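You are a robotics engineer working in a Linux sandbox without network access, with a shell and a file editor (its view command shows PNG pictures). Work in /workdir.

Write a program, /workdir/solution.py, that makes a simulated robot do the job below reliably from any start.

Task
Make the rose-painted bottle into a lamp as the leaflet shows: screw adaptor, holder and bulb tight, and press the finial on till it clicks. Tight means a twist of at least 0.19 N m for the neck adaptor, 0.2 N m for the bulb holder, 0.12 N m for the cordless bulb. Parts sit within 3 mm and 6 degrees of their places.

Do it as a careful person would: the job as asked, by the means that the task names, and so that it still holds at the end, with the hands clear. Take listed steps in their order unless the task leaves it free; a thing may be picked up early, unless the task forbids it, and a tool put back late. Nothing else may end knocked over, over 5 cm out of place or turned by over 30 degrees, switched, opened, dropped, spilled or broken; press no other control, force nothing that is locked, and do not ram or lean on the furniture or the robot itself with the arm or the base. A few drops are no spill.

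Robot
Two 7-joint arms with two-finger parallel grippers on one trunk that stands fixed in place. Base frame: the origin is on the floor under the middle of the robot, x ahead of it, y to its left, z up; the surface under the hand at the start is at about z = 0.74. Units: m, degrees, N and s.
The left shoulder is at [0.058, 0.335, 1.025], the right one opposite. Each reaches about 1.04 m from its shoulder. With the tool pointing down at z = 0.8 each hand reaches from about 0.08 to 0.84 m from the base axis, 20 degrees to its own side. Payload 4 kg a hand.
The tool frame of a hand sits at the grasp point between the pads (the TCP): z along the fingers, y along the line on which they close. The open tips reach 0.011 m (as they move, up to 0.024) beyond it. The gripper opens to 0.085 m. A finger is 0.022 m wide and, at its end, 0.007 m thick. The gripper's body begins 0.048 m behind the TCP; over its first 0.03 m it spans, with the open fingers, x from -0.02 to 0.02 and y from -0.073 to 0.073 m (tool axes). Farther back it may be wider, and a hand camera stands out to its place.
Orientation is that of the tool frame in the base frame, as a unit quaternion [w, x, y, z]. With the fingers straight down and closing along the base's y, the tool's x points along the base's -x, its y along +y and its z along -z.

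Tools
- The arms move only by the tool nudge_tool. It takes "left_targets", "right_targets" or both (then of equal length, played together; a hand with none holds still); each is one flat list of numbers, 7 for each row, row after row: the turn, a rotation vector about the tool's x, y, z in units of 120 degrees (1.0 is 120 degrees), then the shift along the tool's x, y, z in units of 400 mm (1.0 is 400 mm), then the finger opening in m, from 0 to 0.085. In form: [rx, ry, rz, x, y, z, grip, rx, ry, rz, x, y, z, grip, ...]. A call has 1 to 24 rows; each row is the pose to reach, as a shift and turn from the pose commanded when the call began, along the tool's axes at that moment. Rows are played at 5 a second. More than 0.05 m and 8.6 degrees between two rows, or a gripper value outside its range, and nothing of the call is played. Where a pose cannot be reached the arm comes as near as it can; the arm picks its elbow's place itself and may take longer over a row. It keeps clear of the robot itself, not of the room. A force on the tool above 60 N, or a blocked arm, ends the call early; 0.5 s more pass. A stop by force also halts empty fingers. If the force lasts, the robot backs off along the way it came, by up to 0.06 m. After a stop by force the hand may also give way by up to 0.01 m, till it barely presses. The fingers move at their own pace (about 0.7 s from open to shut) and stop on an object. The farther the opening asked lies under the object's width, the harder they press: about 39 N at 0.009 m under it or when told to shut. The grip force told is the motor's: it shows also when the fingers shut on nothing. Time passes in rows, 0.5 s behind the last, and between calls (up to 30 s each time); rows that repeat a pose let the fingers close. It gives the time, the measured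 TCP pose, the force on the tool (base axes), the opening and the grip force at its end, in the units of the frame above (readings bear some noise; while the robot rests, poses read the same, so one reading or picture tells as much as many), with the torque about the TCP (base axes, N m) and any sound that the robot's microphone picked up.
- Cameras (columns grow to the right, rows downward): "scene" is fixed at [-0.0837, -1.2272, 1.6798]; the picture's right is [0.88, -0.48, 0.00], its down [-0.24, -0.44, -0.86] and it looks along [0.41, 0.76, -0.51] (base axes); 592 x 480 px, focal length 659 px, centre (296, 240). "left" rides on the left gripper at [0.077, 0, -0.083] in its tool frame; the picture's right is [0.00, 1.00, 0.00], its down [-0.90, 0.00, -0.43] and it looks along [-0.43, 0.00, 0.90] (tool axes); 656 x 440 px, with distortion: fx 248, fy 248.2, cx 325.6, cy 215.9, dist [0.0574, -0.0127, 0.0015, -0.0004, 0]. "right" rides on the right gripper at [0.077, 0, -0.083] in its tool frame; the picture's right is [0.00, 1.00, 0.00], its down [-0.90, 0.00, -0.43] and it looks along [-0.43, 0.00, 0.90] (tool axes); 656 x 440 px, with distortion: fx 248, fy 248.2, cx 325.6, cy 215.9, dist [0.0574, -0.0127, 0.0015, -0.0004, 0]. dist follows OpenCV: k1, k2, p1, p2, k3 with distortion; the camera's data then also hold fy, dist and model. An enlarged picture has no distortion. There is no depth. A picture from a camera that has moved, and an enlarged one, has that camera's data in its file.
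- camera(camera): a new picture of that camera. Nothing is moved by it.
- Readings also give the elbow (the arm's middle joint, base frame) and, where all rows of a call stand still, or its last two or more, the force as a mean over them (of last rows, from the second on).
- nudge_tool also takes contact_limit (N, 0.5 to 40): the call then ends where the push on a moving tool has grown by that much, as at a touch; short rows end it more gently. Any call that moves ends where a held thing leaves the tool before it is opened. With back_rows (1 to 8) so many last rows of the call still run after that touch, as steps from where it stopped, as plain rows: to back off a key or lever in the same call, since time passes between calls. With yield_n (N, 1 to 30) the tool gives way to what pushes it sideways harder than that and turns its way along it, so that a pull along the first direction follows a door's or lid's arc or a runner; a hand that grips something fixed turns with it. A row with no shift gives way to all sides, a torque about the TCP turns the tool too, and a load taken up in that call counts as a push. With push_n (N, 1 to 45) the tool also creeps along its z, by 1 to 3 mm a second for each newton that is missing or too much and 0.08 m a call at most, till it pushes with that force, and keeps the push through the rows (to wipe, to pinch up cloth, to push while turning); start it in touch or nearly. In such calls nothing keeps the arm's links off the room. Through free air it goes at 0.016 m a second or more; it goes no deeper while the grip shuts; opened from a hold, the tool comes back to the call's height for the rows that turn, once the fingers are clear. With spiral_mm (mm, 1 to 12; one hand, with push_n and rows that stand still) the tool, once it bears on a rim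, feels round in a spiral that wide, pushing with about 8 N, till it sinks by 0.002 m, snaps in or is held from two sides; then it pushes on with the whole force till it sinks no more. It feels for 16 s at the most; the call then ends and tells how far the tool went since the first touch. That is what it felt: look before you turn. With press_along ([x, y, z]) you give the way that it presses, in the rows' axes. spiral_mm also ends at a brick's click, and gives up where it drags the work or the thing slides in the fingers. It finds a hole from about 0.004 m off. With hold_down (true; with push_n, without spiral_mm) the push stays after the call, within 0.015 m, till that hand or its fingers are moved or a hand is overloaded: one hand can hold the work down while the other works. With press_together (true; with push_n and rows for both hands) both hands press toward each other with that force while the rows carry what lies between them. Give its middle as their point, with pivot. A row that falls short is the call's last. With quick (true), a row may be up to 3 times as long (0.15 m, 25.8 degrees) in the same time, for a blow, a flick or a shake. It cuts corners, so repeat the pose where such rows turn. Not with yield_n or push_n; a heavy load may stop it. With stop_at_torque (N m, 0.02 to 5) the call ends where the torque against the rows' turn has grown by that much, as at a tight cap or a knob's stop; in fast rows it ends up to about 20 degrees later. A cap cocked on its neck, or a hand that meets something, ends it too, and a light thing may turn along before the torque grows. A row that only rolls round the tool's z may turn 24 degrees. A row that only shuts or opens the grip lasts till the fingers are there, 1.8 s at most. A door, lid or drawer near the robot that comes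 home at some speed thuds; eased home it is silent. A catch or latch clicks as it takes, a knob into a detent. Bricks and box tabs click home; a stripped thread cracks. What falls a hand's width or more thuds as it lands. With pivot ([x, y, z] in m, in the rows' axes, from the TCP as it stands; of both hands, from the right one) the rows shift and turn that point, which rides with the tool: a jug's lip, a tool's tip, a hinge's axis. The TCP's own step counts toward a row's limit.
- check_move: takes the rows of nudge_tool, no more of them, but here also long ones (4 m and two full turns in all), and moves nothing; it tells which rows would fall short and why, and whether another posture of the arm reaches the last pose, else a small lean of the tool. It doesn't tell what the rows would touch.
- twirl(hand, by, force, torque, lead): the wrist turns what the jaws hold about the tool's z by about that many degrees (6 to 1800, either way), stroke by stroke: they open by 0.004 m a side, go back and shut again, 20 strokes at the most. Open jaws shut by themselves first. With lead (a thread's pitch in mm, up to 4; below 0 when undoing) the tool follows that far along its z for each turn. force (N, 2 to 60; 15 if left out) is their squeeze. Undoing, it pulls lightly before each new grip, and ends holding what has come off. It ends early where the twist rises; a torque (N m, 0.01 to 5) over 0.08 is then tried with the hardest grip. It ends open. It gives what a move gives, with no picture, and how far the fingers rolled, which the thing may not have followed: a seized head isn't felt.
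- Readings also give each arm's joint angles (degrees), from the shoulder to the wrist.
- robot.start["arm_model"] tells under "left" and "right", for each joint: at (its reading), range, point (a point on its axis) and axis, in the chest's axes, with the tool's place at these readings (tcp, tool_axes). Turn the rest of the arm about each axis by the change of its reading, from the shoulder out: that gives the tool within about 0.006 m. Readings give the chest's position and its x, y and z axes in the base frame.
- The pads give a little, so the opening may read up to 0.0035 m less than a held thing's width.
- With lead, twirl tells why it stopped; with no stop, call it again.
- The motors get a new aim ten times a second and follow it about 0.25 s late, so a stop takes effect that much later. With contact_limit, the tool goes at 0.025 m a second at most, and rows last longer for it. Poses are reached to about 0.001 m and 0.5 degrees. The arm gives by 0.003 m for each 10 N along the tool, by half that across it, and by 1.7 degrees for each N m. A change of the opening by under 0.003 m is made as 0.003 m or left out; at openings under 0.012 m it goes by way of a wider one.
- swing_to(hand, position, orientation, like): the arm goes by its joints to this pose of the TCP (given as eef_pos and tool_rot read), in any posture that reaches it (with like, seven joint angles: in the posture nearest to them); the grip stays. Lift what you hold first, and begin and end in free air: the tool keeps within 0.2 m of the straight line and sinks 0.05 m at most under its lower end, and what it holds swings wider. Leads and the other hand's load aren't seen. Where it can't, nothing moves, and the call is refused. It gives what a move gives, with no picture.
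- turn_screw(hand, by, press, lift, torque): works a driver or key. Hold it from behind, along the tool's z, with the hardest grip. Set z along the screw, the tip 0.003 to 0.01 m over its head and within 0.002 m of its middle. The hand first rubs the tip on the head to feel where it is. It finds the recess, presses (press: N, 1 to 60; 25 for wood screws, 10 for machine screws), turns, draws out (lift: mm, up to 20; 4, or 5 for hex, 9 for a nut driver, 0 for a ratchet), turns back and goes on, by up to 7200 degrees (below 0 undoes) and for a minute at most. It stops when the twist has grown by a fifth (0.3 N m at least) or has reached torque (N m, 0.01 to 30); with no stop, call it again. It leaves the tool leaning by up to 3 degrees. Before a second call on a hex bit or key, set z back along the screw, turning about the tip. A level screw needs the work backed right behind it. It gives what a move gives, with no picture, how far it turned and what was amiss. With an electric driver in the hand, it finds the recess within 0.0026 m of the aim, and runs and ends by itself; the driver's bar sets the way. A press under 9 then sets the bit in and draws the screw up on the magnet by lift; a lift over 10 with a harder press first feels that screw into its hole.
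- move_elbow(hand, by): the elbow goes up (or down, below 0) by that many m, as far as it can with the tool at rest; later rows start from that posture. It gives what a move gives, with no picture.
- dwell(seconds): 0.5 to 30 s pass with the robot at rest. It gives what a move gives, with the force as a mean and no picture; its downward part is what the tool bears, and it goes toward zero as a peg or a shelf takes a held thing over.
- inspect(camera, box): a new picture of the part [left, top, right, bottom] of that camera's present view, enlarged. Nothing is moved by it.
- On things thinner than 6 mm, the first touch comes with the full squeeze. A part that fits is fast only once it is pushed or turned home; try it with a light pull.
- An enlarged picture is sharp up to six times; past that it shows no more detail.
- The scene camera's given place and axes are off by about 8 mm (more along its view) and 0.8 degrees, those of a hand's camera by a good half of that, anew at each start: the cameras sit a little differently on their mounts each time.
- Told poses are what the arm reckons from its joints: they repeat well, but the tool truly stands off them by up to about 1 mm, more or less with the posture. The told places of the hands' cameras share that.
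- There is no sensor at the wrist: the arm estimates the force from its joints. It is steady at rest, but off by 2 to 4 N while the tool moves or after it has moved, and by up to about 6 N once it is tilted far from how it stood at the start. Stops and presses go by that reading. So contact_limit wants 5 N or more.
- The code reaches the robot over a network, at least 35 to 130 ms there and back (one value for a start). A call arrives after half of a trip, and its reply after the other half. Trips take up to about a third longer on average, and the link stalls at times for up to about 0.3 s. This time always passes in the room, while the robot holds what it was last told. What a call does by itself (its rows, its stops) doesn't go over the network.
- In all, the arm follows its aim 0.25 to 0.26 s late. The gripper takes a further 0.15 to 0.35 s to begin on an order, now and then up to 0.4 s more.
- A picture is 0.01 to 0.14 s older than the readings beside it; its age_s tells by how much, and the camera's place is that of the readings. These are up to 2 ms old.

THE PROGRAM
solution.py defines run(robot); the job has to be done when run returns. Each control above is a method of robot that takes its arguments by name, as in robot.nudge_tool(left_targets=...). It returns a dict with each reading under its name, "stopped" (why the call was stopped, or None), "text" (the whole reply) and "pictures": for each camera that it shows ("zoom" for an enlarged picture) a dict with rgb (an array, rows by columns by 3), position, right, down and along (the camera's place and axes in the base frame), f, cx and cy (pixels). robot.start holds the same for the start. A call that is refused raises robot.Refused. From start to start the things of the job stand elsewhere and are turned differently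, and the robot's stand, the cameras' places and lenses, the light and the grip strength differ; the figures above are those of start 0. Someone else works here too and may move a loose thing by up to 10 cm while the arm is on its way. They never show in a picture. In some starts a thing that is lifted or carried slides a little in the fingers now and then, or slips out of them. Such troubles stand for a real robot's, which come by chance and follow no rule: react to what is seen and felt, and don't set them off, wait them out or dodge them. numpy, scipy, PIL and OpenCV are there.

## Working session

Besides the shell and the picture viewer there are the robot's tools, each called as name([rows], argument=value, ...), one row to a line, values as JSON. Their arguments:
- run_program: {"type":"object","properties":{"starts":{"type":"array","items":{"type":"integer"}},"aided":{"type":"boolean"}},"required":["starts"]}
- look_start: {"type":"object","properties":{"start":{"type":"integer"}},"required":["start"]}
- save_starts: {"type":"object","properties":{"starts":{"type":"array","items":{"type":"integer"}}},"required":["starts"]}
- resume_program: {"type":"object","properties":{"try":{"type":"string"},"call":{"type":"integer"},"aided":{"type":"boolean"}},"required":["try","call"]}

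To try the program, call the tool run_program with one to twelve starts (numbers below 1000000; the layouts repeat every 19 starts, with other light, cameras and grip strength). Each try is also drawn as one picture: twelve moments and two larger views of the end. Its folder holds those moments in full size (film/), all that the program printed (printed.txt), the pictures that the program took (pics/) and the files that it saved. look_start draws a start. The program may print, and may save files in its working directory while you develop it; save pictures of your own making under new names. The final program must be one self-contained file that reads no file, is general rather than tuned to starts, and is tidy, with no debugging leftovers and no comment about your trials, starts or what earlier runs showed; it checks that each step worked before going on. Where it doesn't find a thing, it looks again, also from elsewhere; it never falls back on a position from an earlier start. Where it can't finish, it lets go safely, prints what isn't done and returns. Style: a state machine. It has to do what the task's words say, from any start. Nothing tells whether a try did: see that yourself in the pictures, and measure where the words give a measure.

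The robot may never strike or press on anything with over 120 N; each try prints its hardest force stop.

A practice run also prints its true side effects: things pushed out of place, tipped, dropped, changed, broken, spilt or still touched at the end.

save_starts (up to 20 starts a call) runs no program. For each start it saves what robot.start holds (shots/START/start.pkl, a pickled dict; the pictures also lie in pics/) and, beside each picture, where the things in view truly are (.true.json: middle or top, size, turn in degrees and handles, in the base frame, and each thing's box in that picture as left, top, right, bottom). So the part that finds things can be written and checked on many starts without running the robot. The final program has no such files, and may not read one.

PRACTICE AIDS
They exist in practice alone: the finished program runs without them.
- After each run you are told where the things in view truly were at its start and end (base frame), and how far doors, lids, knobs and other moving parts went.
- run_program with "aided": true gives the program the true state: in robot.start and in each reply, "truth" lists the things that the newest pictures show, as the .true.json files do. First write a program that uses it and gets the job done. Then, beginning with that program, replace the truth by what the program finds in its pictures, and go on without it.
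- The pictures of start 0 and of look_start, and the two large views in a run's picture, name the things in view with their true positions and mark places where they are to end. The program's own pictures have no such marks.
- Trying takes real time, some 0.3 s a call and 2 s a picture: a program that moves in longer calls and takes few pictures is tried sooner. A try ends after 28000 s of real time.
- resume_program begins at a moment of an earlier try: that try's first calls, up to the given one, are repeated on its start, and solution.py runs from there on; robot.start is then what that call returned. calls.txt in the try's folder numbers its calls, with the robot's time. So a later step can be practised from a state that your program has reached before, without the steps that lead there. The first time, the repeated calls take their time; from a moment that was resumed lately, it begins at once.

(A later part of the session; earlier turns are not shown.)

```bash
cd /workdir; ls runs | tail -15; for s in 24 26; do ls -la runs/044_start$s | head -30; cat runs/044_start$s/printed.txt | tail; tail -20 runs/044_start$s/log.txt; tail -8 runs/044_start$s/calls.txt; done; wc -l src/*.py; free -m
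```

```text
043_start19
043_start2
043_start31
044_start20
044_start21
044_start22
044_start23
044_start24
044_start25
044_start26
044_start27
044_start29
044_start30
044_start32
044_start34
total 1300
drwxr-xr-x  4 agent agent    4096 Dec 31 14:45 .
drwxr-xr-x 96 agent agent    4096 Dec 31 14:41 ..
-rw-r--r--  1 agent agent     546 Jan  1  1970 calls.txt
drwxr-xr-x  2 agent agent    4096 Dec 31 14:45 film
-rw-r--r--  1 agent agent 1183041 Jan  1  1970 film.png
-rw-r--r--  1 agent agent     770 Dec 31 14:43 log.txt
drwxr-xr-x  2 agent agent    4096 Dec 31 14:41 pics
-rw-r--r--  1 agent agent       0 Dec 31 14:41 printed.txt
-rw-r--r--  1 agent agent    6924 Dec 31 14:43 s0030_0_pick.snap
-rw-r--r--  1 agent agent  112350 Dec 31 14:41 solution.py
[0 0s] == survey 0 bottle real 0 wait 0
[6 8s]  calibrate 0.92 [ 2.8  11.24  1.5 ] [2.17 3.58 4.16]
[21 29s]  calibrate 0.93 [ 5.87 -1.6   6.18] [-0.62  1.34  0.34]
[30 41s] parts [('bottle', [0.535, 0.203, 0.825]), ('neck adaptor', [0.511, -0.15, 0.762]), ('dish', [0.575, -0.073, 0.752]), ('black bead', [0.323, 0.371, 0.751]), ('white bead', [0.559, -0.193, 0.757]), ('black bead', [0.373, 0.293, 0.755]), ('shade base', [0.422, 0.208, 0.758]), ('bulb holder', [0.476, -0.049, 0.767]), ('bulb', [0.526, -0.314, 0.762]), ('roof', [0.458, 0.345, 0.769]), ('finial', [0.483, 0.086, 0.759]), ('foot', [0.331, 0.036, 0.763])]
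[30 41s] == pick 0 bottle real 116 wait 38
[30 41s]  way bottle left cost 0.23 lean 0.05 tilt 0.0 q [-18.  43. -59.  85.  38.  73.  44.] cpu 2.29
24 32.5 s inspect
25 35.0 s nudge_tool
26 36.0 s dwell
27 36.1 s inspect
28 39.7 s swing_to
29 40.8 s dwell
30 40.9 s inspect
31 58.8 s nudge_tool
total 1316
drwxr-xr-x  4 agent agent    4096 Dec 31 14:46 .
drwxr-xr-x 96 agent agent    4096 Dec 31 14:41 ..
-rw-r--r--  1 agent agent     565 Jan  1  1970 calls.txt
drwxr-xr-x  2 agent agent    4096 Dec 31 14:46 film
-rw-r--r--  1 agent agent 1198416 Jan  1  1970 film.png
-rw-r--r--  1 agent agent     770 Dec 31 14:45 log.txt
drwxr-xr-x  2 agent agent    4096 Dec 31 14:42 pics
-rw-r--r--  1 agent agent       0 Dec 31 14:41 printed.txt
-rw-r--r--  1 agent agent    6909 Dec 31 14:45 s0030_0_pick.snap
-rw-r--r--  1 agent agent  112350 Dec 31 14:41 solution.py
[0 0s] == survey 0 bottle real 1 wait 0
[6 9s]  calibrate 0.95 [ 1.37 -0.8  10.3 ] [ 1.59 -4.49 -9.25]
[21 30s]  calibrate 0.93 [-4.76  4.19  6.39] [-0.16  4.44  0.75]
[30 42s] parts [('bottle', [0.52, 0.077, 0.823]), ('neck adaptor', [0.547, -0.266, 0.753]), ('dish', [0.531, -0.187, 0.755]), ('black bead', [0.287, 0.119, 0.755]), ('white bead', [0.396, -0.083, 0.756]), ('black bead', [0.281, 0.188, 0.755]), ('shade base', [0.246, 0.343, 0.758]), ('bulb holder', [0.28, -0.26, 0.766]), ('bulb', [0.439, -0.133, 0.763]), ('roof', [0.413, 0.35, 0.769]), ('finial', [0.438, 0.272, 0.759]), ('foot', [0.384, 0.044, 0.763])]
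[30 42s] == pick 0 bottle real 233 wait 37
[30 42s]  way bottle left cost 0.29 lean 0.04 tilt 0.0 q [  0.  46. -56.  78.  38.  76.  19.] cpu 2.06
25 36.1 s nudge_tool
26 37.2 s dwell
27 37.2 s inspect
28 40.8 s swing_to
29 41.9 s dwell
30 42.0 s inspect
31 43.3 s nudge_tool
32 47.7 s swing_to
   133 src/a_math.py
   161 src/b_solids.py
   107 src/c_parts.py
   197 src/d_vision.py
   196 src/e_find.py
    70 src/f_chain.py
    81 src/g_world.py
   327 src/h_arm.py
   137 src/i_plan.py
   571 src/j_job.py
  1980 total
               total        used        free      shared  buff/cache   available
Mem:            3984         336        3465          13         417        3648
Swap:              0           0           0
```

```bash
cd /workdir; cat src/j_job.py
```

```text
# ---------------------------------------------------------------- the job

class Step:
    """One step of the leaflet: a part, the kind it goes on, its seat there (mm), how far above the seat it begins to enter
    and comes to rest by itself (mm), the yaws it may have, and its thread if it has one."""

    def __init__(self, kind, on, seat, rise, rest=0.0, yaws=ROUND, thread=None, turn=0):
        self.kind, self.on, self.rise, self.rest, self.yaws, self.thread = kind, on, rise * MM, rest * MM, yaws, thread
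        self.seat = pose(R=rot(UP, turn)) @ pose(np.array(seat) * MM)
        self.highest = self.rest + min(4 * MM, 0.8 * (self.rise - self.rest))


Thread = collections.namedtuple('Thread', 'pitch twist grip')

STEPS = [
    Step(BOTTLE, FOOT, (0, 0, 12), 16),
    Step(ADAPTOR, BOTTLE, (0, 0, 137), 13, 6, thread=Thread(3.0, 0.34, Grip(ADAPTOR, (0, 0, 14), 35, 46, (3.5,), (0,), stand_off=0.075))),
    Step(DISH, ADAPTOR, (0, 0, 17), 63),
    Step(BLACK_BEAD, ADAPTOR, (0, 0, 25.5), 54.5),
    Step(WHITE_BEAD, ADAPTOR, (0, 0, 38.5), 41.5),
    Step(BLACK_BEAD, ADAPTOR, (0, 0, 51.5), 28.5),
    Step(BASE, ADAPTOR, (0, 0, 64.5), 15.5),
    Step(HOLDER, ADAPTOR, (0, 0, 68), 12, 6, thread=Thread(1.5, 0.34, Grip(HOLDER, (0, 0, 26), 30, 41, (8,), (0,)))),
    Step(BULB, HOLDER, (0, 0, 23), 11.8, 8, thread=Thread(2.8, 0.24, Grip(BULB, (0, 0, 35.3), 35, 46, (10,), (0,)))),
    *(Step(PANEL, BASE, (36.15, 0, 3.5), 14.1, yaws=TWO_WAYS, turn=turn) for turn in SQUARE),
    Step(ROOF, BASE, (0, 0, 84.5), 7, yaws=SQUARE),
    Step(FINIAL, ROOF, (0, 0, 33), 8, 1),
]
# The tilts at which each kind may rest on the table, the usual one first.
RESTS = {FOOT: [0], BOTTLE: [0, 90], ROOF: [0, 155], BASE: [0, 180], ADAPTOR: [101, 0], DISH: [0, 180], HOLDER: [0, 90, 180],
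         BULB: [72], WHITE_BEAD: [0, 90], BLACK_BEAD: [0, 90], FINIAL: [90, 0], PANEL: [90]}
SURVEY = [(0.42, 0.08), (0.66, 0.1), (0.64, 0.36), (0.4, 0.34)]
STEADY_GRIP = Grip(BOTTLE, (0, 0, 65), 58, 85, (20,), (75, 90), stand_off=0.07)
# The shut fingers wait 12 mm over the finial, with their tips or with their sides.
PRESS_GRIPS = [Grip(FINIAL, (0, 0, 38.2), 0, 0, (1,), (0,), stand_off=0.01), Grip(FINIAL, (0, 0, 48.2), 0, 0, (11,), (90,), stand_off=0.01)]
SHIFT_GRIPS = [Grip(FINIAL, (0, 0, 16), 20, 32, (8,), (tilt,)) for tilt in (0, 45, 70, 90)]
PATIENCE = 9
SEEN = 0.35


class Job:
    """The state machine. Each state is a method that returns the next one."""

    def __init__(self, robot):
        self.robot = robot
        self.world = World([step.kind for step in STEPS] + [FOOT])
        self.arms = [Arm(robot, name, self.world) for name in ('right', 'left')]
        self.arms[0].other, self.arms[1].other = self.arms[::-1]
        self.arm, self.index, self.troubles, self.missing, self.tried = self.arms[0], 0, 0, None, []

    def run(self):
        state = self.survey
        while state:
            try:
                self.world.settle()
                state = state()
            except (Trouble, self.robot.Refused, ValueError) as trouble:
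                print(f'step {self.index + 1}: {trouble}')
                self.troubles += 1
                self.missing = trouble.part if isinstance(trouble, Lost) else self.missing
                state = self.recover if self.troubles < PATIENCE else self.give_up

    @property
    def step(self):
        return STEPS[self.index]

    @property
    def part(self):
        return self.world.parts[self.index]

    @property
    def mate(self):
        return self.first(self.step.on)

    def first(self, kind):
        return next(part for part in self.world.parts if part.kind is kind)

    def seats(self, above=2 * MM):
        """The poses that the part of this step may have, a little above where it comes to rest in the lamp."""
        seat = self.mate.pose @ self.step.seat @ along(self.step.rest + above)
        return np.array([seat @ pose(R=rot(UP, yaw)) for yaw in self.step.yaws])

    # States

    def survey(self):
        """Calibrates the hand cameras, and finds board, parts and clutter."""
        world, views = self.world, []
        for arm in self.arms:
            arm.other.park()
            trust, own = 0, []
            for point in self.survey_points(arm):
                own.append(arm.overlook(point, 0.43))
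                if trust < 0.88:
                    mount, hue, score = calibrate(arm.shoot((140, 205, 510, 440)), arm.opening)
                    if score > trust:
                        arm.mount, grey, trust = mount, hue, score
            arm.wood = wood_hue(own, grey)
            for view in own:
                view.camera, view.wood = view.own[0][1] @ arm.mount, arm.wood
            views += own
        board = find_board(views, (0.15, -0.65), (0.9, 0.65))
        if board.score < 0.55:
            raise Trouble('the rack with the panels is not to be seen')
        world.board = board.pose
        for part, slot in zip((part for part in world.parts if part.kind is PANEL), RACK):
            part.pose = world.board @ slot
        for least, kind in itertools.product((0.65, 0.42), RESTS):
            for part in world.parts:
                if part.kind is kind and part.pose is None:
                    self.spot(part, views, RESTS[kind][:2 if kind is BOTTLE else 1], least)
        world.map_clutter(views)
        return self.pick

    def find(self):
        """Looks for a missing part, first round its last place and then all over the table."""
        part, views = self.missing, []
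        hint, part.pose = part.hint if part.pose is None else part.middle, None
        arms = sorted((arm for arm in self.arms if not arm.part), key=lambda arm: 0 if hint is None else -arm.side * hint[1])
        if hint is not None:
            views += self.look_round(arms[0], flat(hint) + TABLE * UP)
            self.spot(part, views, RESTS[part.kind], 0.55, hint)
        for arm in arms:
            if part.pose is None:
                arm.other.park()
                views += [arm.overlook(point, 0.4) for point in self.survey_points(arm)]
                self.spot(part, views, RESTS[part.kind], 0.55 if arm is not arms[-1] else 0.4)
        part.hint = hint
        if part.pose is None:
            raise Trouble(f'the {part.kind.name} is nowhere to be seen')
        self.world.map_clutter(views)
        self.missing = None
        return self.recover

    def find_lamp(self):
        """Measures anew where the lamp stands, by its foot, and looks whether its newest part is still on it."""
        foot, part, arm = self.first(FOOT), self.part, self.arm.other if self.arm.part else self.arm
        views, loose = self.look_round(arm, foot.middle), World([])
        loose.board, loose.parts = self.world.board, [part for part in self.world.parts if not part.mounted]
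        found = search(FOOT, views, loose, foot.middle - 0.22, foot.middle + 0.22, 0)
        if found.score > SEEN:
            self.world.relocate(foot, found.pose)
            self.world.settle()
        self.missing = None
        if part.mounted and self.refit(part, arm.side_views(apply(part.pose, part.kind.skin))).score < SEEN:
            self.missing, part.mounted = part, False
        return self.recover

    def pick(self):
        """Looks closely at the part of this step, takes it and lifts it."""
        part = self.part
        for needed in (self.mate, part):
            if needed.pose is None:
                raise Lost(needed)
        way = self.way(self.arms, 0.3)
        arm = self.arm = way.arm
        arm.other.park()
        for _ in range(3):
            arm.set_opening(way.grip.opening)
            planned = part.pose @ way.tool
            self.locate(arm, part, planned @ along(-STAND_OFF), way.q)
            way = self.way([arm], 2.0)
            distance, turn = apart(planned, part.pose @ way.tool)
            if distance < 0.025 and turn < 25 and way.grip.opening == arm.asked:
                break
        tool = part.pose @ way.tool
        if turn >= 25:
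            arm.travel(tool @ along(-STAND_OFF), way.q)
        arm.set_opening(way.grip.opening)
        self.tried.append(tool)
        arm.take(way.grip, tool)
        arm.part, arm.hold, part.pose = part, inv(way.tool), None
        self.lift(arm)
        self.check_hold(arm)
        return self.place

    def place(self):
        """Brings the part over its place, lines it up there and lowers it till it rests."""
        arm, part, step, mate = self.arm, self.part, self.step, self.mate
        arm.other.park()
        q, cost = place_costs(arm, arm.grip, self.seats(5 * MM) @ inv(arm.hold), step.rise + HOVER, True, 0.3)
        if not np.isfinite(cost.min()):
            return self.set_down
        seat, planned = step.seat @ pose(R=rot(UP, step.yaws[cost.argmin()])), arm.hold

        def over(height, aside=np.zeros(3)):
            return shifted(mate.pose @ seat @ along(height) @ inv(arm.hold), aside)

        def height():
            return (inv(mate.pose @ seat) @ arm.pose @ arm.hold)[2, 3]

        sight = self.sight_shade if part.kind is ROOF else self.sight_mate
        aim = sight(arm, over(step.rise + HOVER), q[cost.argmin()])
        arm.move(over(step.rise + HOVER, aim))
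        self.check_hold(arm, watched=part.kind is BULB or self.troubles > 0)
        distance, turn = apart(planned, arm.hold)
        if distance > 3 * MM or turn > 6:
            raise Trouble('it slid in the hand')
        if arm.feel(over(step.rise + 3 * MM, aim), row=3 * MM) > 2 * MM:
            raise Trouble('it touches too early')
        for aside in aim + self.pecks():
            arm.move(over(step.rise + 3 * MM, aside), within=0.25 * MM)
            arm.feel(over(step.rise - 4 * MM, aside), row=MM)
            print('entry', height() / MM, step.rise / MM, arm.force)
            if height() < max(step.rise - 2.5 * MM, step.highest):
                break
            arm.move(over(step.rise + 4 * MM, aside))
        else:
            raise Trouble('it does not enter')
        if aim.any():
            arm.move(over(step.rise - 4 * MM, aside - aim))
        if height() > step.rest + 8 * MM:
            arm.feel(over(step.rest + 3 * MM, aside - aim))
        arm.feel(over(step.rest - 4 * MM, aside - aim), row=MM)
        print('rest', height() / MM, step.rest / MM, arm.force)
        if not step.rest - 3 * MM < height() < step.highest:
            raise Trouble('it does not go home')
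        part.pose, part.mounted = mate.pose @ seat @ along(step.rest), True
        arm.let_go()
        return self.fasten()

    def fasten(self):
        return self.screw if self.step.thread else self.press if self.part.kind is FINIAL else self.check

    def screw(self):
        """Takes the part from above and twirls it tight, while the other hand steadies the bottle."""
        part, (pitch, twist, grip) = self.part, self.step.thread
        way = self.reach_over([grip])
        arm = way.arm
        self.steady(arm.other)
        self.locate(arm, part, part.pose @ way.tool @ along(-0.025), way.q)
        arm.take(grip, part.pose @ way.tool)
        tight = False
        for _ in range(6):
            reply = arm.call('twirl', hand=arm.name, by=1080, force=25, torque=twist, lead=pitch)
            tight = 'twist' in (reply['stopped'] or '') and reply['fingers rolled'] < 45
            if tight:
                break
        arm.let_go()
        arm.other.let_go()
        if not tight:
            raise Trouble('it does not come tight')
        part.pose = self.mate.pose @ self.step.seat
        return self.check

    def press(self):
        """Presses the finial down with the shut fingertips, harder and harder, till it clicks."""
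        part, world = self.part, self.world
        if 'snap' not in world.sounds:
            way = self.reach_over(PRESS_GRIPS)
            arm = way.arm
            self.locate(arm, part, part.pose @ way.tool, way.q)
            over = part.pose @ way.tool
            arm.move(over, within=0.5 * MM)
            arm.feel(shifted(over, -0.02 * UP), row=2 * MM)
            for force in (12, 20, 28, 36, 45):
                if 'snap' not in world.sounds:
                    back = shifted(arm.pose, flat(over[:3, 3] - arm.pose[:3, 3]))
                    arm.play([back] * 10, arm.pose, push_n=force, press_along=(-UP @ over[:3, :3]).tolist())
                    print('press', force, (arm.pose[:3, 3] - over[:3, 3]) / MM, arm.force)
            arm.move(shifted(over, 0.01 * UP), row=0.005)
        if 'snap' not in world.sounds:
            raise Trouble('it does not click')
        part.pose = self.mate.pose @ self.step.seat
        return self.check

    def check(self):
        """Looks whether the part sits in its place."""
        part, arm = self.part, self.arm

        def seated(found):
            off = apply(inv(part.pose), found.pose[:3, 3])
            print('check', found.score, off / MM, angle(found.pose[:3, 2], UP))
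            return found.score > SEEN and norm(off[:2]) < 4 * MM and abs(off[2]) < 3 * MM and angle(found.pose[:3, 2], UP) < 6

        found = self.refit(part, [arm.look(apply(part.pose, part.kind.skin))])
        if not seated(found):
            found = self.refit(part, self.views(arm, part, arm.pose, arm.q))
            if found.score <= SEEN:
                raise Lost(part)
            if not seated(found):
                if self.fasten() == self.check:
                    part.pose, part.mounted = found.pose, False
                raise Trouble('it does not sit in its place')
        if part.kind is FINIAL:
            return self.centre
        self.index, self.troubles, self.tried, self.world.sounds = self.index + 1, 0, [], ''
        arm.failures = arm.other.failures = 0
        return self.pick

    def centre(self):
        """The roof has play on the panels: shifts it by the finial till it sits square over the base."""
        arm, finial, roof, base = self.arm, self.part, self.mate, self.first(BASE)
        views = arm.side_views(np.concatenate([apply(part.pose, part.kind.skin) for part in (base, roof)]))
        self.adopt(base, self.refit(base, views))
        found = self.refit(roof, views)
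        if found.score < SEEN:
            raise Lost(roof)
        off, spin = flat(apply(found.pose, ROOF.middle) - roof.middle), bearing((found.pose @ inv(roof.pose))[:3, 0])
        print('roof off', off / MM, spin)
        if norm(off) < 1.3 * MM and abs(spin) < 3:
            return self.finish
        self.adopt(roof, found)
        way = self.reach_over(SHIFT_GRIPS)
        arm = way.arm
        self.locate(arm, roof, finial.pose @ way.tool @ along(-STAND_OFF), way.q)
        arm.take(way.grip, finial.pose @ way.tool)
        arm.move(shifted(turned(finial.pose @ way.tool, rot(UP, -spin), finial.middle), 0.5 * MM * UP - off), within=0.3 * MM, row=MM)
        arm.let_go()
        self.troubles += 1
        return self.centre if self.troubles < PATIENCE else self.give_up

    def set_down(self):
        """Puts the part on a free place of the board, to be taken anew."""
        arm, part = self.arm, self.arm.part
        for rests in self.rests():
            q, cost = place_costs(arm, arm.grip, rests @ inv(arm.hold), LIFT, True, 0.3)
            if np.isfinite(cost.min()):
                break
        else:
            raise Trouble('no way to set it down')
        arm.travel(shifted(rests[cost.argmin()], LIFT * UP) @ inv(arm.hold), q[cost.argmin()])
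        arm.feel(shifted(arm.pose, -(LIFT + 0.012) * UP), row=3 * MM)
        part.pose = arm.pose @ arm.hold
        arm.let_go()
        self.troubles += 1
        return self.pick if self.troubles < PATIENCE else self.give_up

    def recover(self):
        """Frees the hands, and decides where to go on."""
        if self.world.board is None:
            return self.survey
        for arm in (self.arm, self.arm.other):
            self.withdraw(arm)
        if self.missing:
            return self.find_lamp if self.missing.mounted else self.find
        if self.arm.part:
            return self.set_down if self.troubles == 5 and self.part.kind is not PANEL else self.place
        return self.fasten() if self.part.mounted else self.pick

    def give_up(self):
        """Puts down what is in the hand, and tells what is left."""
        for action in (lambda: self.withdraw(self.arm), lambda: self.withdraw(self.arm.other), lambda: self.arm.part and self.set_down()):
            with contextlib.suppress(Trouble, self.robot.Refused, ValueError):
                action()
        print('Not done:', ', '.join(step.kind.name for step in STEPS[self.index:]))
        return self.finish

    def finish(self):
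        for arm in self.arms:
            with contextlib.suppress(Trouble, self.robot.Refused):
                arm.park(0.34)

    # Looking

    def survey_points(self, arm):
        """Points of the table to look at; after a trouble they are other ones."""
        jitter = flat(arm.random.uniform(-0.06, 0.06, 3)) * (self.troubles > 0)
        return [np.array([x, y * arm.side, TABLE]) + jitter for x, y in SURVEY]

    def look_round(self, arm, point):
        """Wide views of the table round a point."""
        arm.other.park()
        views, first = [], arm.random.uniform(0, 120)
        for k in range(3):
            with contextlib.suppress(Trouble):
                views.append(arm.overlook(point + 0.07 * heading(first + 120 * k), 0.3))
        return views

    def spot(self, part, views, tilts, least, near=None):
        """Searches the views for a part, near a point or all over the table."""
        middle, reach = (self.world.board[:3, 3] + 0.045 * X, np.array([0.315, 0.58, 0])) if near is None else (near, 0.2)
        best = Fit(None, least - 0.03)
        if views and part.kind is PANEL:
            best = better(best, search_rack(views, self.world), 0.03)
        for tilt in tilts:
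            if views and best.score < 0.75:
                best = better(best, search(part.kind, views, self.world, middle - reach, middle + reach, tilt), 0.03)
        part.pose = best.pose
        if best.pose is not None and part.kind is FOOT:
            part.pose, part.mounted = pose(flat(part.middle) + BOARD_TOP * UP), True
        elif best.pose is not None and part.kind is PANEL and (flat(part.middle - middle) + 0.02 * UP) @ part.pose[:3, 2] < 0:
            # A panel topples with its top away from where it fell.
            part.pose = turned(part.pose, rot(part.pose[:3, 0], 180), part.middle)

    def views(self, arm, part, base, like, points=None):
        """Two close views of a part from near a tool pose."""
        others, views = self.world.body([part], part.middle), []
        if points is None:
            skin = part.kind.skin
            points = apply(part.pose, skin[skin[:, 2] > part.kind.height - 0.04] if part.mounted and arm.part else skin)
            points = points[clearance(others, points) > -MM]
        points = points[::1 + len(points) // 100]
        for tool in vantages(arm, base, like, points, others):
            arm.travel(tool, like)
            views.append(arm.look(points))
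        return views

    def locate(self, arm, part, base, like):
        """Measures a part's pose anew."""
        self.adopt(part, self.refit(part, self.views(arm, part, base, like)))

    def adopt(self, part, found):
        if found.score < SEEN:
            raise Lost(part)
        self.world.relocate(part, found.pose)

    def refit(self, part, views):
        """The best fit of a part near its last pose."""
        kind, start, others = part.kind, part.pose, self.world.body([part], part.middle)
        if part.mounted:
            lean = 3 if kind in (PANEL, ROOF) else 0.4
            slack, tilt, reach = (2 * MM, 2 * MM, 1.2 * MM), (lean, lean, 5), (6 * MM, 6 * MM, 6 * MM)
            starts = [start @ pose(R=rot(UP, yaw)) for yaw in (range(-42, 45, 6) if kind is BASE else [0])]
            starts += [start @ pose(R=rot(Y, a)) for a in (-3, 3) if kind is PANEL]
        else:
            slack, tilt, reach = 4 * MM, 12, (0.012, 0.012, 0)
            starts = [turned(start, rot(axis, a), part.middle) for axis in (X, Y, UP) for a in (-15, 15)] + [start]
        found = match(kind, [start], views, slack, tilt, 3 * MM, others)
        if found.score < 0.7:
            starts = [drawn(kind, T, views, grid(reach, 0.0015), others) for T in starts]
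            found = better(found, match(kind, starts, views, slack, tilt, 2 * MM, others), 0.03)
        if not part.mounted and angle(found.pose[:3, 2], UP) < 6:
            upright = turned(found.pose, align(found.pose[:3, 2], UP), apply(found.pose, kind.middle))
            found = better(match(kind, [upright], views, slack, (0.05, 0.05, 5), MM, others), found, 0.04)
        return found

    def sight_mate(self, arm, base, like):
        """Measures the part that takes the held one, with the other hand's camera if the load blocks the view;
        returns how far aside of the seat to aim."""
        found = self.refit(self.mate, self.views(arm, self.mate, base, like))
        if found.score < SEEN:
            arm.travel(base, like)
            found = self.refit(self.mate, [self.watch(arm)])
        self.adopt(self.mate, found)
        return np.zeros(3)

    def sight_shade(self, arm, base, like):
        """Measures the lamp by its bulb and its leaning panels; returns how far aside of the seat their opening is best entered."""
        bulb, panels = self.first(BULB), [part for part in self.world.parts if part.kind is PANEL]
        rims = [apply(panel.pose, PANEL.skin[PANEL.skin[:, 2] > 0.08]) for panel in panels]
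        views = self.views(arm, bulb, base, like, np.concatenate(rims + [apply(bulb.pose, BULB.skin[BULB.skin[:, 2] > 0.035])]))
        self.adopt(bulb, self.refit(bulb, views))
        lean, errors = np.zeros(3), []
        for panel in panels:
            found, out = self.refit(panel, views), panel.pose[:3, 0]
            if found.score > SEEN:
                top = apply(found.pose, 2 * PANEL.middle) - apply(panel.pose, 2 * PANEL.middle)
                lean += out * (out @ top)
                errors.append((top[2], bearing((found.pose @ inv(panel.pose))[:3, 0])))
        print('shade', lean / MM, np.array(errors) * (1000, 1))
        higher, spin = np.median(errors or [(0, 0)], 0)
        self.world.relocate(self.mate, self.mate.pose @ pose(higher * UP, rot(UP, spin)))
        return lean / 4

    def check_hold(self, arm, watched=False):
        """Measures how the part lies in the hand, since it may have slid. If watched, the other hand's camera helps,
        and the part that takes the held one ties the frames of the two arms together."""
        views = []
        if watched and not arm.dropped():
            with contextlib.suppress(Trouble):
                view = self.watch(arm)
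                found = self.refit(self.mate, [view])
                if found.score > SEEN:
                    off, ray = self.mate.middle - apply(found.pose, self.mate.kind.middle), unit(self.mate.middle - view.camera[:3, 3])
                    view.camera = inv(arm.pose) @ shifted(view.camera, off - ray * (ray @ off))
                    view.own = hand_solids(arm.opening) + moved(self.world.body(near=self.mate.middle), inv(arm.pose))
                    views.append(view)
        views.append(arm.look_at_load())
        arm.heed()
        found = match_load(arm.part.kind, arm.hold, views)
        if found.score < SEEN:
            raise Trouble('it is not seen in the hand')
        arm.hold = found.pose

    def watch(self, arm):
        """The other hand's view, from the side, of the held part and of the part that takes it."""
        mate, skin, held = self.mate, arm.part.kind.skin, arm.pose @ arm.hold
        end = apply(held, skin[skin[:, 2] < 0.02])
        screens = moved(hand_solids(arm.opening), arm.pose) + self.world.body(near=mate.middle)
        arm.other.face(end.mean(0), Arm.SIDE_RAYS, [
            8 * hidden(screens, end, end.mean(0) - ray).mean() - 4 * (unit(flat(ray)) @ arm.pose[:3, 1]) ** 2 for ray in Arm.SIDE_RAYS])
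        view = arm.other.look(np.concatenate([apply(held, skin), apply(mate.pose, mate.kind.skin)]))
        view.own += moved(arm.own(), arm.pose)
        return view

    # Handling

    def rests(self):
        """For each way in which the part of this step may rest, the most upright first: its poses on free places of the board."""
        kind, spots = self.part.kind, self.world.free_spots(self.mate.middle)
        if kind is PANEL:
            yield np.array([self.world.board @ RACK[self.index % 4 - 1] @ pose(2 * MM * UP, rot(UP, yaw)) for yaw in TWO_WAYS])
        for tilt in sorted(RESTS[kind]):
            leans = [rot(UP, a) @ rot(Y, tilt) for a in range(0, 360 if tilt else 90, 45)]
            yield np.array([resting(kind, lean @ rot(UP, yaw), spot, BOARD_TOP + 2 * MM)
                            for spot in spots for lean in leans for yaw in self.step.yaws])

    def way(self, arms, haste):
        """The best way to bring the part of this step to the lamp, or else to a free place on the way there."""
        goals = itertools.chain([(self.seats(), self.step.rise)], ((rests, 0) for rests in self.rests() if self.troubles))
        for seats, rise in goals:
            way = best_way(arms, self.part, seats, rise + HOVER, haste, self.tried)
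            if way.arm:
                return way
        raise Lost(self.part)

    def lift(self, arm):
        """Lifts the held part straight up, clear of the table or of its place in the lamp."""
        below = apply(inv(self.seats(0)[0]), (arm.pose @ arm.hold)[:3, 3])
        rise = self.step.rise + HOVER - self.step.rest - below[2] if norm(below[:2]) < 0.02 else LIFT
        arm.move(shifted(arm.pose, max(rise, 0) * UP), row=0.015)

    def pecks(self):
        """Shifts at which to try to enter a part; the more trouble it gave, the wider they are."""
        ring = [0.8 * MM * (1 + self.troubles // 4) * heading(a + 45 * self.troubles) for a in SQUARE]
        return np.array([np.zeros(3)] + ring * (self.troubles > 1)) @ self.mate.pose[:3, :3].T

    def withdraw(self, arm):
        """Draws a hand back from what it touches, with its part if it still has it."""
        if arm.dropped():
            part, T, seats = arm.part, arm.pose @ arm.hold, self.seats(0)
            arm.let_go()
            part.hint = T[:3, 3]
            if norm(flat(T[:3, 3] - seats[0, :3, 3])) < 5 * MM:
                part.pose, part.mounted = min(seats, key=lambda seat: apart(seat, T)[1]), True
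            else:
                self.missing = part
        elif arm.part:
            if arm.room(apply(arm.pose @ arm.hold, arm.part.kind.skin), 0, False).min() < 5 * MM:
                self.lift(arm)
        elif arm.grip:
            arm.let_go()

    def reach_over(self, grips):
        """Brings the better hand before one of the grasps of this step's mounted part; at the end of its reach it leans a little."""
        part, ways = self.part, []
        for arm, grip, lean in itertools.product(self.arms, grips, (0, 2, 4, 6)):
            hinge = np.cross(part.middle - arm.chain.shoulder, UP) @ part.pose[:3, :3]
            tools = turned(np.eye(4), rot(hinge, lean), grip.point) @ grip.choices[0][:, 0]
            q, cost = place_costs(arm, grip, part.pose @ tools, grip.stand_off - 0.02, haste=0.3, without=[part])
            sweep = (part.pose @ tools)[:, :3, :3] @ heading(75)
            cost = cost + lean + (arm is not self.arm) + np.abs(q[:, 6]) / 200 - 0.4 * arm.side * sweep[:, 1]
            ways.append(Way(cost.min(), arm, grip, tools[cost.argmin()], q[cost.argmin()]))
        way = min(ways, key=lambda way: way.cost)
        if not np.isfinite(way.cost):
            raise Trouble('no hand reaches over it')
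        self.arm = way.arm
        way.arm.other.park()
        way.arm.set_opening(way.grip.opening)
        way.arm.travel(shifted(part.pose @ way.tool, way.grip.stand_off * UP), way.q)
        return way

    def steady(self, arm):
        """Holds the bottle from the side, so that it cannot turn or tip."""
        bottle, grip = self.first(BOTTLE), STEADY_GRIP
        tools = bottle.pose @ grip.choices[0].reshape(-1, 4, 4)
        q, cost = arm.postures(np.stack([tools @ along(-grip.stand_off), tools], 1))
        cost = cost + hand_cost(self.world, tools, grip, [bottle]) + np.tile(grip.choices[1], len(ROUND))
        cost = cost + 1.5 * (1 + arm.side * tools[:, 1, 2]) - 3 * tools[:, 2, 2]
        if not np.isfinite(cost.min()):
            raise Trouble('no way to steady the bottle')
        tool = tools[cost.argmin()]
        arm.set_opening(WIDE)
        found = self.refit(bottle, self.views(arm, bottle, tool @ along(-grip.stand_off), q[cost.argmin()]))
        if found.score < SEEN:
            raise Lost(bottle)
        arm.take(grip, shifted(tool, flat(apply(found.pose, grip.point) - apply(bottle.pose, grip.point))))


def run(robot):
    Job(robot).run()
```

```bash
cd /workdir; for d in runs/044_*; do echo $d $(grep -m1 '== pick 0' $d/log.txt) $(tail -1 $d/log.txt | cut -c1-80) $(stat -c %y $d/solution.py | cut -c12-19) $(stat -c %y $d/log.txt | cut -c12-19); done; cat /sys/fs/cgroup/memory.max /sys/fs/cgroup/memory.peak /sys/fs/cgroup/memory.events 2>/dev/null; dmesg 2>/dev/null | tail; cat dev/z_dev.py; cat dev/ev.py
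```

```text
runs/044_start20 [30 45s] == pick 0 bottle real 116 wait 40 [797 1642s] PRINT END index 14 real 3386 wait 3129 pics 146 14:40:54 15:37:21
runs/044_start21 [31 44s] == pick 0 bottle real 112 wait 39 [821 1662s] PRINT END index 14 real 3237 wait 2975 pics 146 14:41:16 15:35:14
runs/044_start22 [30 40s] == pick 0 bottle real 102 wait 36 [799 1601s] PRINT END index 14 real 3113 wait 2973 pics 140 14:41:14 15:33:08
runs/044_start23 [36 44s] == pick 0 bottle real 306 wait 40 [891 1678s] PRINT END index 14 real 3307 wait 2974 pics 165 14:41:17 15:36:25
runs/044_start24 [30 41s] == pick 0 bottle real 116 wait 38 [30 41s] way bottle left cost 0.23 lean 0.05 tilt 0.0 q [-18. 43. -59. 85. 3 14:41:15 14:43:14
runs/044_start25 [30 41s] == pick 0 bottle real 227 wait 36 [786 1571s] PRINT END index 14 real 3124 wait 2862 pics 140 14:41:37 15:33:42
runs/044_start26 [30 42s] == pick 0 bottle real 233 wait 37 [30 42s] way bottle left cost 0.29 lean 0.04 tilt 0.0 q [ 0. 46. -56. 78. 3 14:41:38 14:45:35
runs/044_start27 [31 50s] == pick 0 bottle real 236 wait 42 [751 1598s] PRINT END index 14 real 3028 wait 2775 pics 134 14:41:37 15:32:06
runs/044_start29 [30 38s] == pick 0 bottle real 231 wait 33 [869 1659s] PRINT END index 14 real 3289 wait 3014 pics 150 14:41:34 15:36:24
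runs/044_start30 [32 42s] == pick 0 bottle real 108 wait 38 [788 1594s] PRINT END index 14 real 3198 wait 2935 pics 141 14:40:56 15:34:16
runs/044_start32 [30 42s] == pick 0 bottle real 106 wait 37 [817 1683s] PRINT END index 14 real 3175 wait 3030 pics 144 14:40:56 15:33:53
runs/044_start34 [30 41s] == pick 0 bottle real 96 wait 38 [830 1649s] PRINT END index 14 real 3215 wait 2959 pics 151 14:40:56 15:34:33

# ======== DEV ONLY ========
import pickle, time, base64, zlib, traceback, os
np.set_printoptions(precision=2, suppress=True, linewidth=200)
class Log:
    def __init__(s, robot):
        s.r=robot; s.start=robot.start; s.Refused=robot.Refused; s.n=SNAP['n'] if SNAP else 0; s.t=0; s.truth=[]; s.recent=[]; s.pics=0; s.wait=0
    def __getattr__(s, name):
        def f(**kw):
            t0=time.time(); s.n+=1
            try: r=getattr(s.r,name)(**kw); s.wait+=time.time()-t0
            except s.Refused as e:
                s.n-=1; say('REFUSED',name,e,{k:np.round(v,3).tolist() if isinstance(v,list) else v for k,v in kw.items()},[a.q.tolist() for a in JOB[0].arms]); raise
            s.t=r.get('t',s.t)
            if r.get('truth'): s.truth=r['truth']; s.recent=r['truth'] if name=='inspect' else s.recent
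            if name in('inspect','camera'): s.pics+=1
            extra=[l for l in r['text'].split('\n') if l and not l.startswith(('t:','left_','right_','chest','stopped','truth')) and 'joints allow' not in l] if name not in('inspect','camera') else []
            if r.get('stopped') or extra or VERBOSE:
                h=kw.get('hand') or kw.get('camera') or ('left' if 'left_targets' in kw else 'right')
                say(name,h,'STOP' if r.get('stopped') else '',(r.get('stopped') or '')[:150],extra,r.get(h+'_eef_pos'),'F',r.get(h+'_ft_force'),'M',r.get(h+'_moment'),'o',r.get(h+'_opening'))
            return r
        return f
VERBOSE=False
_print=print
def say(*a):
    with open('log.txt','a') as f: _print(f'[{LOG.n} {LOG.t:.0f}s]',*[round(float(x),2) if isinstance(x,float) else x for x in a],file=f)
def print(*a):
    say('PRINT',*a)
    if len(a)==1: _print(f'[{LOG.n} {LOG.t:.0f}s]',*a,flush=True)
def overlay(view,body,others=()):
    im=(255*(view.rgb/255.)**0.7).astype(np.uint8); pts,n,rim=contour(body,view,others,300)
    for p,r in zip(view.project(pts),rim): cv2.circle(im,(int(round(p[0])),int(round(p[1]))),1,(255,0,0) if r else (0,255,255),-1)
    return im
def save(name,ims): cv2.imwrite(f'o{LOG.n:04d}_{name.replace(" ","_")}.jpg',np.hstack(ims)[...,::-1])
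def true_of(kind,p):
    c=[t for t in LOG.truth if kind.name.split()[-1] in t['name'].split()[-1]]
    if not c: return ''
    t=min(c,key=lambda t:norm(p-t['centre'])); return f"true-fit {(t['centre']-p)*1e3} tilt {t['tilt']} yaw {t['yaw']}"
_match=match; LAST={}
def match(kind,starts,views,slack,tilt,reach,others=(),held=False):
    f=_match(kind,starts,views,slack,tilt,reach,others,held); LAST.update(kind=kind,views=views,others=others,fit=f,start=starts[0],all=LAST.get('all',[])[-3:]+[f]); return f
def wrap(cls,name,after):
    old=getattr(cls,name)
    def new(self,*a,**k):
        before=dict(hold=a[0].hold if a and isinstance(a[0],Arm) else None)
        try: r=old(self,*a,**k)
        except Trouble:
            after(self,None,before,*a); raise
        after(self,r,before,*a); return r
    setattr(cls,name,new)
def after_refit(job,f,b,part,views):
    others=job.world.body([part],part.middle)
    m=apply(f.pose,part.kind.middle); d=(m-part.middle)*1e3
    say(' fit',part.kind.name,len(views),'score',f.score,f.points,'moved',d,'tilt',angle(f.pose[:3,2],UP),'yaw',bearing(f.pose[:3,0]),'spread',f.spread*1e3,true_of(part.kind,m))
    save(part.kind.name,[overlay(v,part.kind.at(f.pose),others) for v in views])
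    if KEEP or f.score<0.5: pickle.dump(dict(kind=part.kind.name,pose=f.pose,start=part.pose,index=job.world.parts.index(part),poses=[(p.pose,p.mounted) for p in job.world.parts],board=job.world.board,own=[[(type(s).__name__,s.low,s.high,T) for s,T in v.own] for v in views],held=[(a.part.kind.name,a.hold) for a in job.arms if a.part],views=[(v.rgb,v.f,v.centre,v.camera,v.wood) for v in views],truth=LOG.truth),open(f'v{LOG.n:04d}_{job.world.parts.index(part)}.pkl','wb'))
def after_hold(job,r,b,arm):
    if arm.dropped(): return say(' hold DROPPED',float(arm.opening)*1e3)
    k=LAST['kind']; f=next((f for f in LAST['all'] if f.pose is arm.hold),LAST['fit']); d=(apply(f.pose,k.middle)-apply(b['hold'],k.middle))*1e3
    say(' hold',k.name,len(LAST['views']),'score',f.score,f.points,'moved',d,'turned',rotvec(f.pose[:3,:3]@b['hold'][:3,:3].T),'o',float(arm.opening)*1e3,'middle',apply(f.pose,k.middle)*1e3)
    save('hold_'+k.name,[overlay(v,k.at(f.pose)) for v in LAST['views']])
    if KEEP or f.score<0.6 or norm(d)>1.5 or len(LAST['views'])>1: pickle.dump(dict(kind=k.name,pose=f.pose,start=b['hold'],opening=arm.opening,pinch=arm.grip.point,views=[(v.rgb,v.f,v.centre,v.camera,v.wood) for v in LAST['views']]),open(f'h{LOG.n:04d}.pkl','wb'))
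_search=search
def search(kind,views,world,low,high,tilt,count=8):
    t0=time.time(); f=_search(kind,views,world,low,high,tilt,count)
    if world.parts and JOB[0].troubles or f.score<0.65:
        say(' search',kind.name,tilt,'score',float(f.score),None if f.pose is None else (apply(f.pose,kind.middle)*1e3,angle(f.pose[:3,2],UP)),'cpu',time.time()-t0)
        if f.pose is not None and JOB[0].troubles: save(f'search_{kind.name}_{tilt}',[overlay(v,kind.at(f.pose)) for v in views[-3:]])
    return f
JOB=[None]
KEEP=False
wrap(Job,'refit',after_refit); wrap(Job,'check_hold',after_hold)
_best=best_way
def best_way(arms,part,*a,**k):
    t0=time.time(); w=_best(arms,part,*a,**k)
    if w.arm: T=part.pose@w.tool; say(' way',part.kind.name,w.arm.name,'cost',float(w.cost),'lean',float(angle(T[:3,2],-UP)),'tilt',float(angle(w.tool[:3,2],-UP)*np.sign(w.tool[2,0]+1e-6)),'q',w.q.round(),'cpu',time.time()-t0)
    return w
_cal=calibrate
def calibrate(p,o):
    M,g,s=_cal(p,o); F=inv(MOUNT)@M; say(' calibrate',s,np.radians(rotvec(F[:3,:3]))*1e3,F[:3,3]*1e3); return M,g,s
_route=Arm.route
def route(self,goal,margin=0.025):
    t0=time.time(); r=_route(self,goal,margin)
    if margin<0.024: say(' LOWMARGIN',self.name,margin*1e3)
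    if len(r)>2 or time.time()-t0>1: say(' route',self.name,len(r),'cpu',time.time()-t0)
    return r
Arm.route=route
ALL=GRIPS+[s.thread.grip for s in STEPS if s.thread]+[STEADY_GRIP]+PRESS_GRIPS+SHIFT_GRIPS
def snapshot(job,state):
    W=job.world; arm=lambda a:None if a is None else job.arms.index(a)
    plain={k:v for k,v in vars(job).items() if k not in('robot','world','arms','arm','missing') and not callable(v)}
    d=dict(n=LOG.n,sounds=W.sounds,state=state,plain=plain,arm=arm(job.arm),missing=None if job.missing is None else W.parts.index(job.missing),board=W.board,
        heights=(W.field<0).sum(2).astype(np.uint8),parts=[{k:v for k,v in vars(p).items() if k!='kind'} for p in W.parts],
        arms=[dict(q=a.q,pose=a.pose,opening=a.opening,mount=a.mount,wood=a.wood,bias=a.bias,asked=a.asked,grip=None if a.grip is None else ALL.index(a.grip),hold=a.hold,part=None if a.part is None else W.parts.index(a.part)) for a in job.arms],
        start={**{k:v for k,v in LOG.start.items() if k not in('pictures','truth','text')},'pictures':{h:{**{k:v for k,v in LOG.start['pictures'][h].items()},'rgb':np.zeros((440,656,3),np.uint8)} for h in('left','right')}})
    open(f's{LOG.n:04d}_{job.index}_{state}.snap','wb').write(zlib.compress(pickle.dumps(d)))
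def restore(job,d):
    W=job.world
    if 'helper' in d:
        for i,a in enumerate(d['arms']): a['asked']=a['grip']; a['grip']=d['grip']+(d['grip']>10) if a['part'] is not None else None
        for p,v in zip(W.parts,d['parts']):
            if v['pose'] is not None and p.kind in(PANEL,BASE): v['pose']=v['pose']@pose(R=rot(UP,90))
        d['parts'][-1]['mounted']=True; d['missing']=None
    vars(job).update(d['plain']); job.arm=job.arms[d['arm'] or 0]; W.board=d['board']; W.sounds=d.get('sounds',''); job.missing=None if d['missing'] is None else W.parts[d['missing']]
    solid=np.arange(W.CELLS[2])<d['heights'][...,None]; W.field=(ndimage.distance_transform_edt(~solid)-ndimage.distance_transform_edt(solid))*W.STEP
    for p,v in zip(W.parts,d['parts']): vars(p).update(v)
    for a,v in zip(job.arms,d['arms']): vars(a).update(v); a.part=None if v['part'] is None else W.parts[v['part']]; a.grip=None if v['grip'] is None else ALL[v['grip']]
def report(job):
    T={t['name']+str(t['centre']):t for t in LOG.recent}.values()
    for t in T: say('TRUE',t['name'],t['centre'],t.get('yaw'),t.get('tilt'))
def experiment(job): return 'go on'
STOP_AT=None
def run(robot):
    global LOG
    LOG=Log(robot); t0=time.time()
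    if SNAP: LOG.start=SNAP['start']
    job=JOB[0]=Job(LOG); first=SNAP['state'] if SNAP else 'survey'
    if SNAP: restore(job,SNAP); job.arms[0].call('dwell',seconds=0.5)
    def staged(name,old):
        def new():
            if LOG.n and (not SNAP or LOG.n>SNAP['n']+1): snapshot(job,name)
            if STOP_AT==(job.index,name): return None
            say('==',name,job.index,job.part.kind.name if job.index<len(STEPS) else '',f'real {time.time()-t0:.0f} wait {LOG.wait:.0f}')
            try: r=old()
            except ValueError: say(traceback.format_exc()); raise
            if name=='survey': say('parts',[(p.kind.name,p.middle.round(3).tolist() if p.pose is not None else None) for p in job.world.parts if p.kind is not PANEL])
            return r
        return new
    for name in STATES: setattr(job,name,staged(name,getattr(job,name)))
    if first!='survey': job.survey=getattr(job,first)
    try:
        if experiment(job)=='go on': job.run()
    except Exception: traceback.print_exc(file=__import__('sys').stdout)
    if LOG.start.get('truth') is not None or LOG.truth: report(job)
    print(f'END index {job.index} real {time.time()-t0:.0f} wait {LOG.wait:.0f} pics {LOG.pics}')
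STATES=[n for n in('survey','find','pick','place','screw','press','check','recover','finish','centre','find_lamp','set_down','give_up') if hasattr(Job,n)]
exec(open('/workdir/dev/ref.py').read())
import re,inspect as I_
def cases(run):
    """(call, state snapshot name, arm name, line) for two-view fits in pick/place"""
    d=glob.glob(f'/workdir/runs/{run}*')[0]; snaps=sorted(os.path.basename(f) for f in glob.glob(d+'/s*.snap')); arm=None; state=None
    for l in open(d+'/log.txt'):
        m=re.match(r'\[(\d+) \d+s\] == (\w+) (\d+)',l)
        if m: state=f's{int(m[1]):04d}_{m[3]}_{m[2]}.snap'
        m=re.search(r' way .*? (left|right) cost',l)
        if m: arm=m[1]
        m=re.match(r'\[(\d+) \d+s\]  (fit|hold) ([a-z ]+) (\d) score (\S+)',l)
        if m and state in snaps: yield int(m[1]),state,arm,m[2],m[3],int(m[4]),l
def views_at(run,call,job,arm,n,own=None):
    F=sorted(glob.glob(f'/workdir/runs/{run}*/pics/*_zoom.png'),key=lambda f:int(os.path.basename(f).split('_')[0])); I=inspects(run,0,9999); k=I.index(call); V=[]
    for f in F[k-n+1:k+1]:
        p=loadpic(f[:-4]); tool=told(p)@inv(MOUNT); V.append(View(p,tool@arm.mount,moved(own or arm.own(),tool),arm.wood))
    return V
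```

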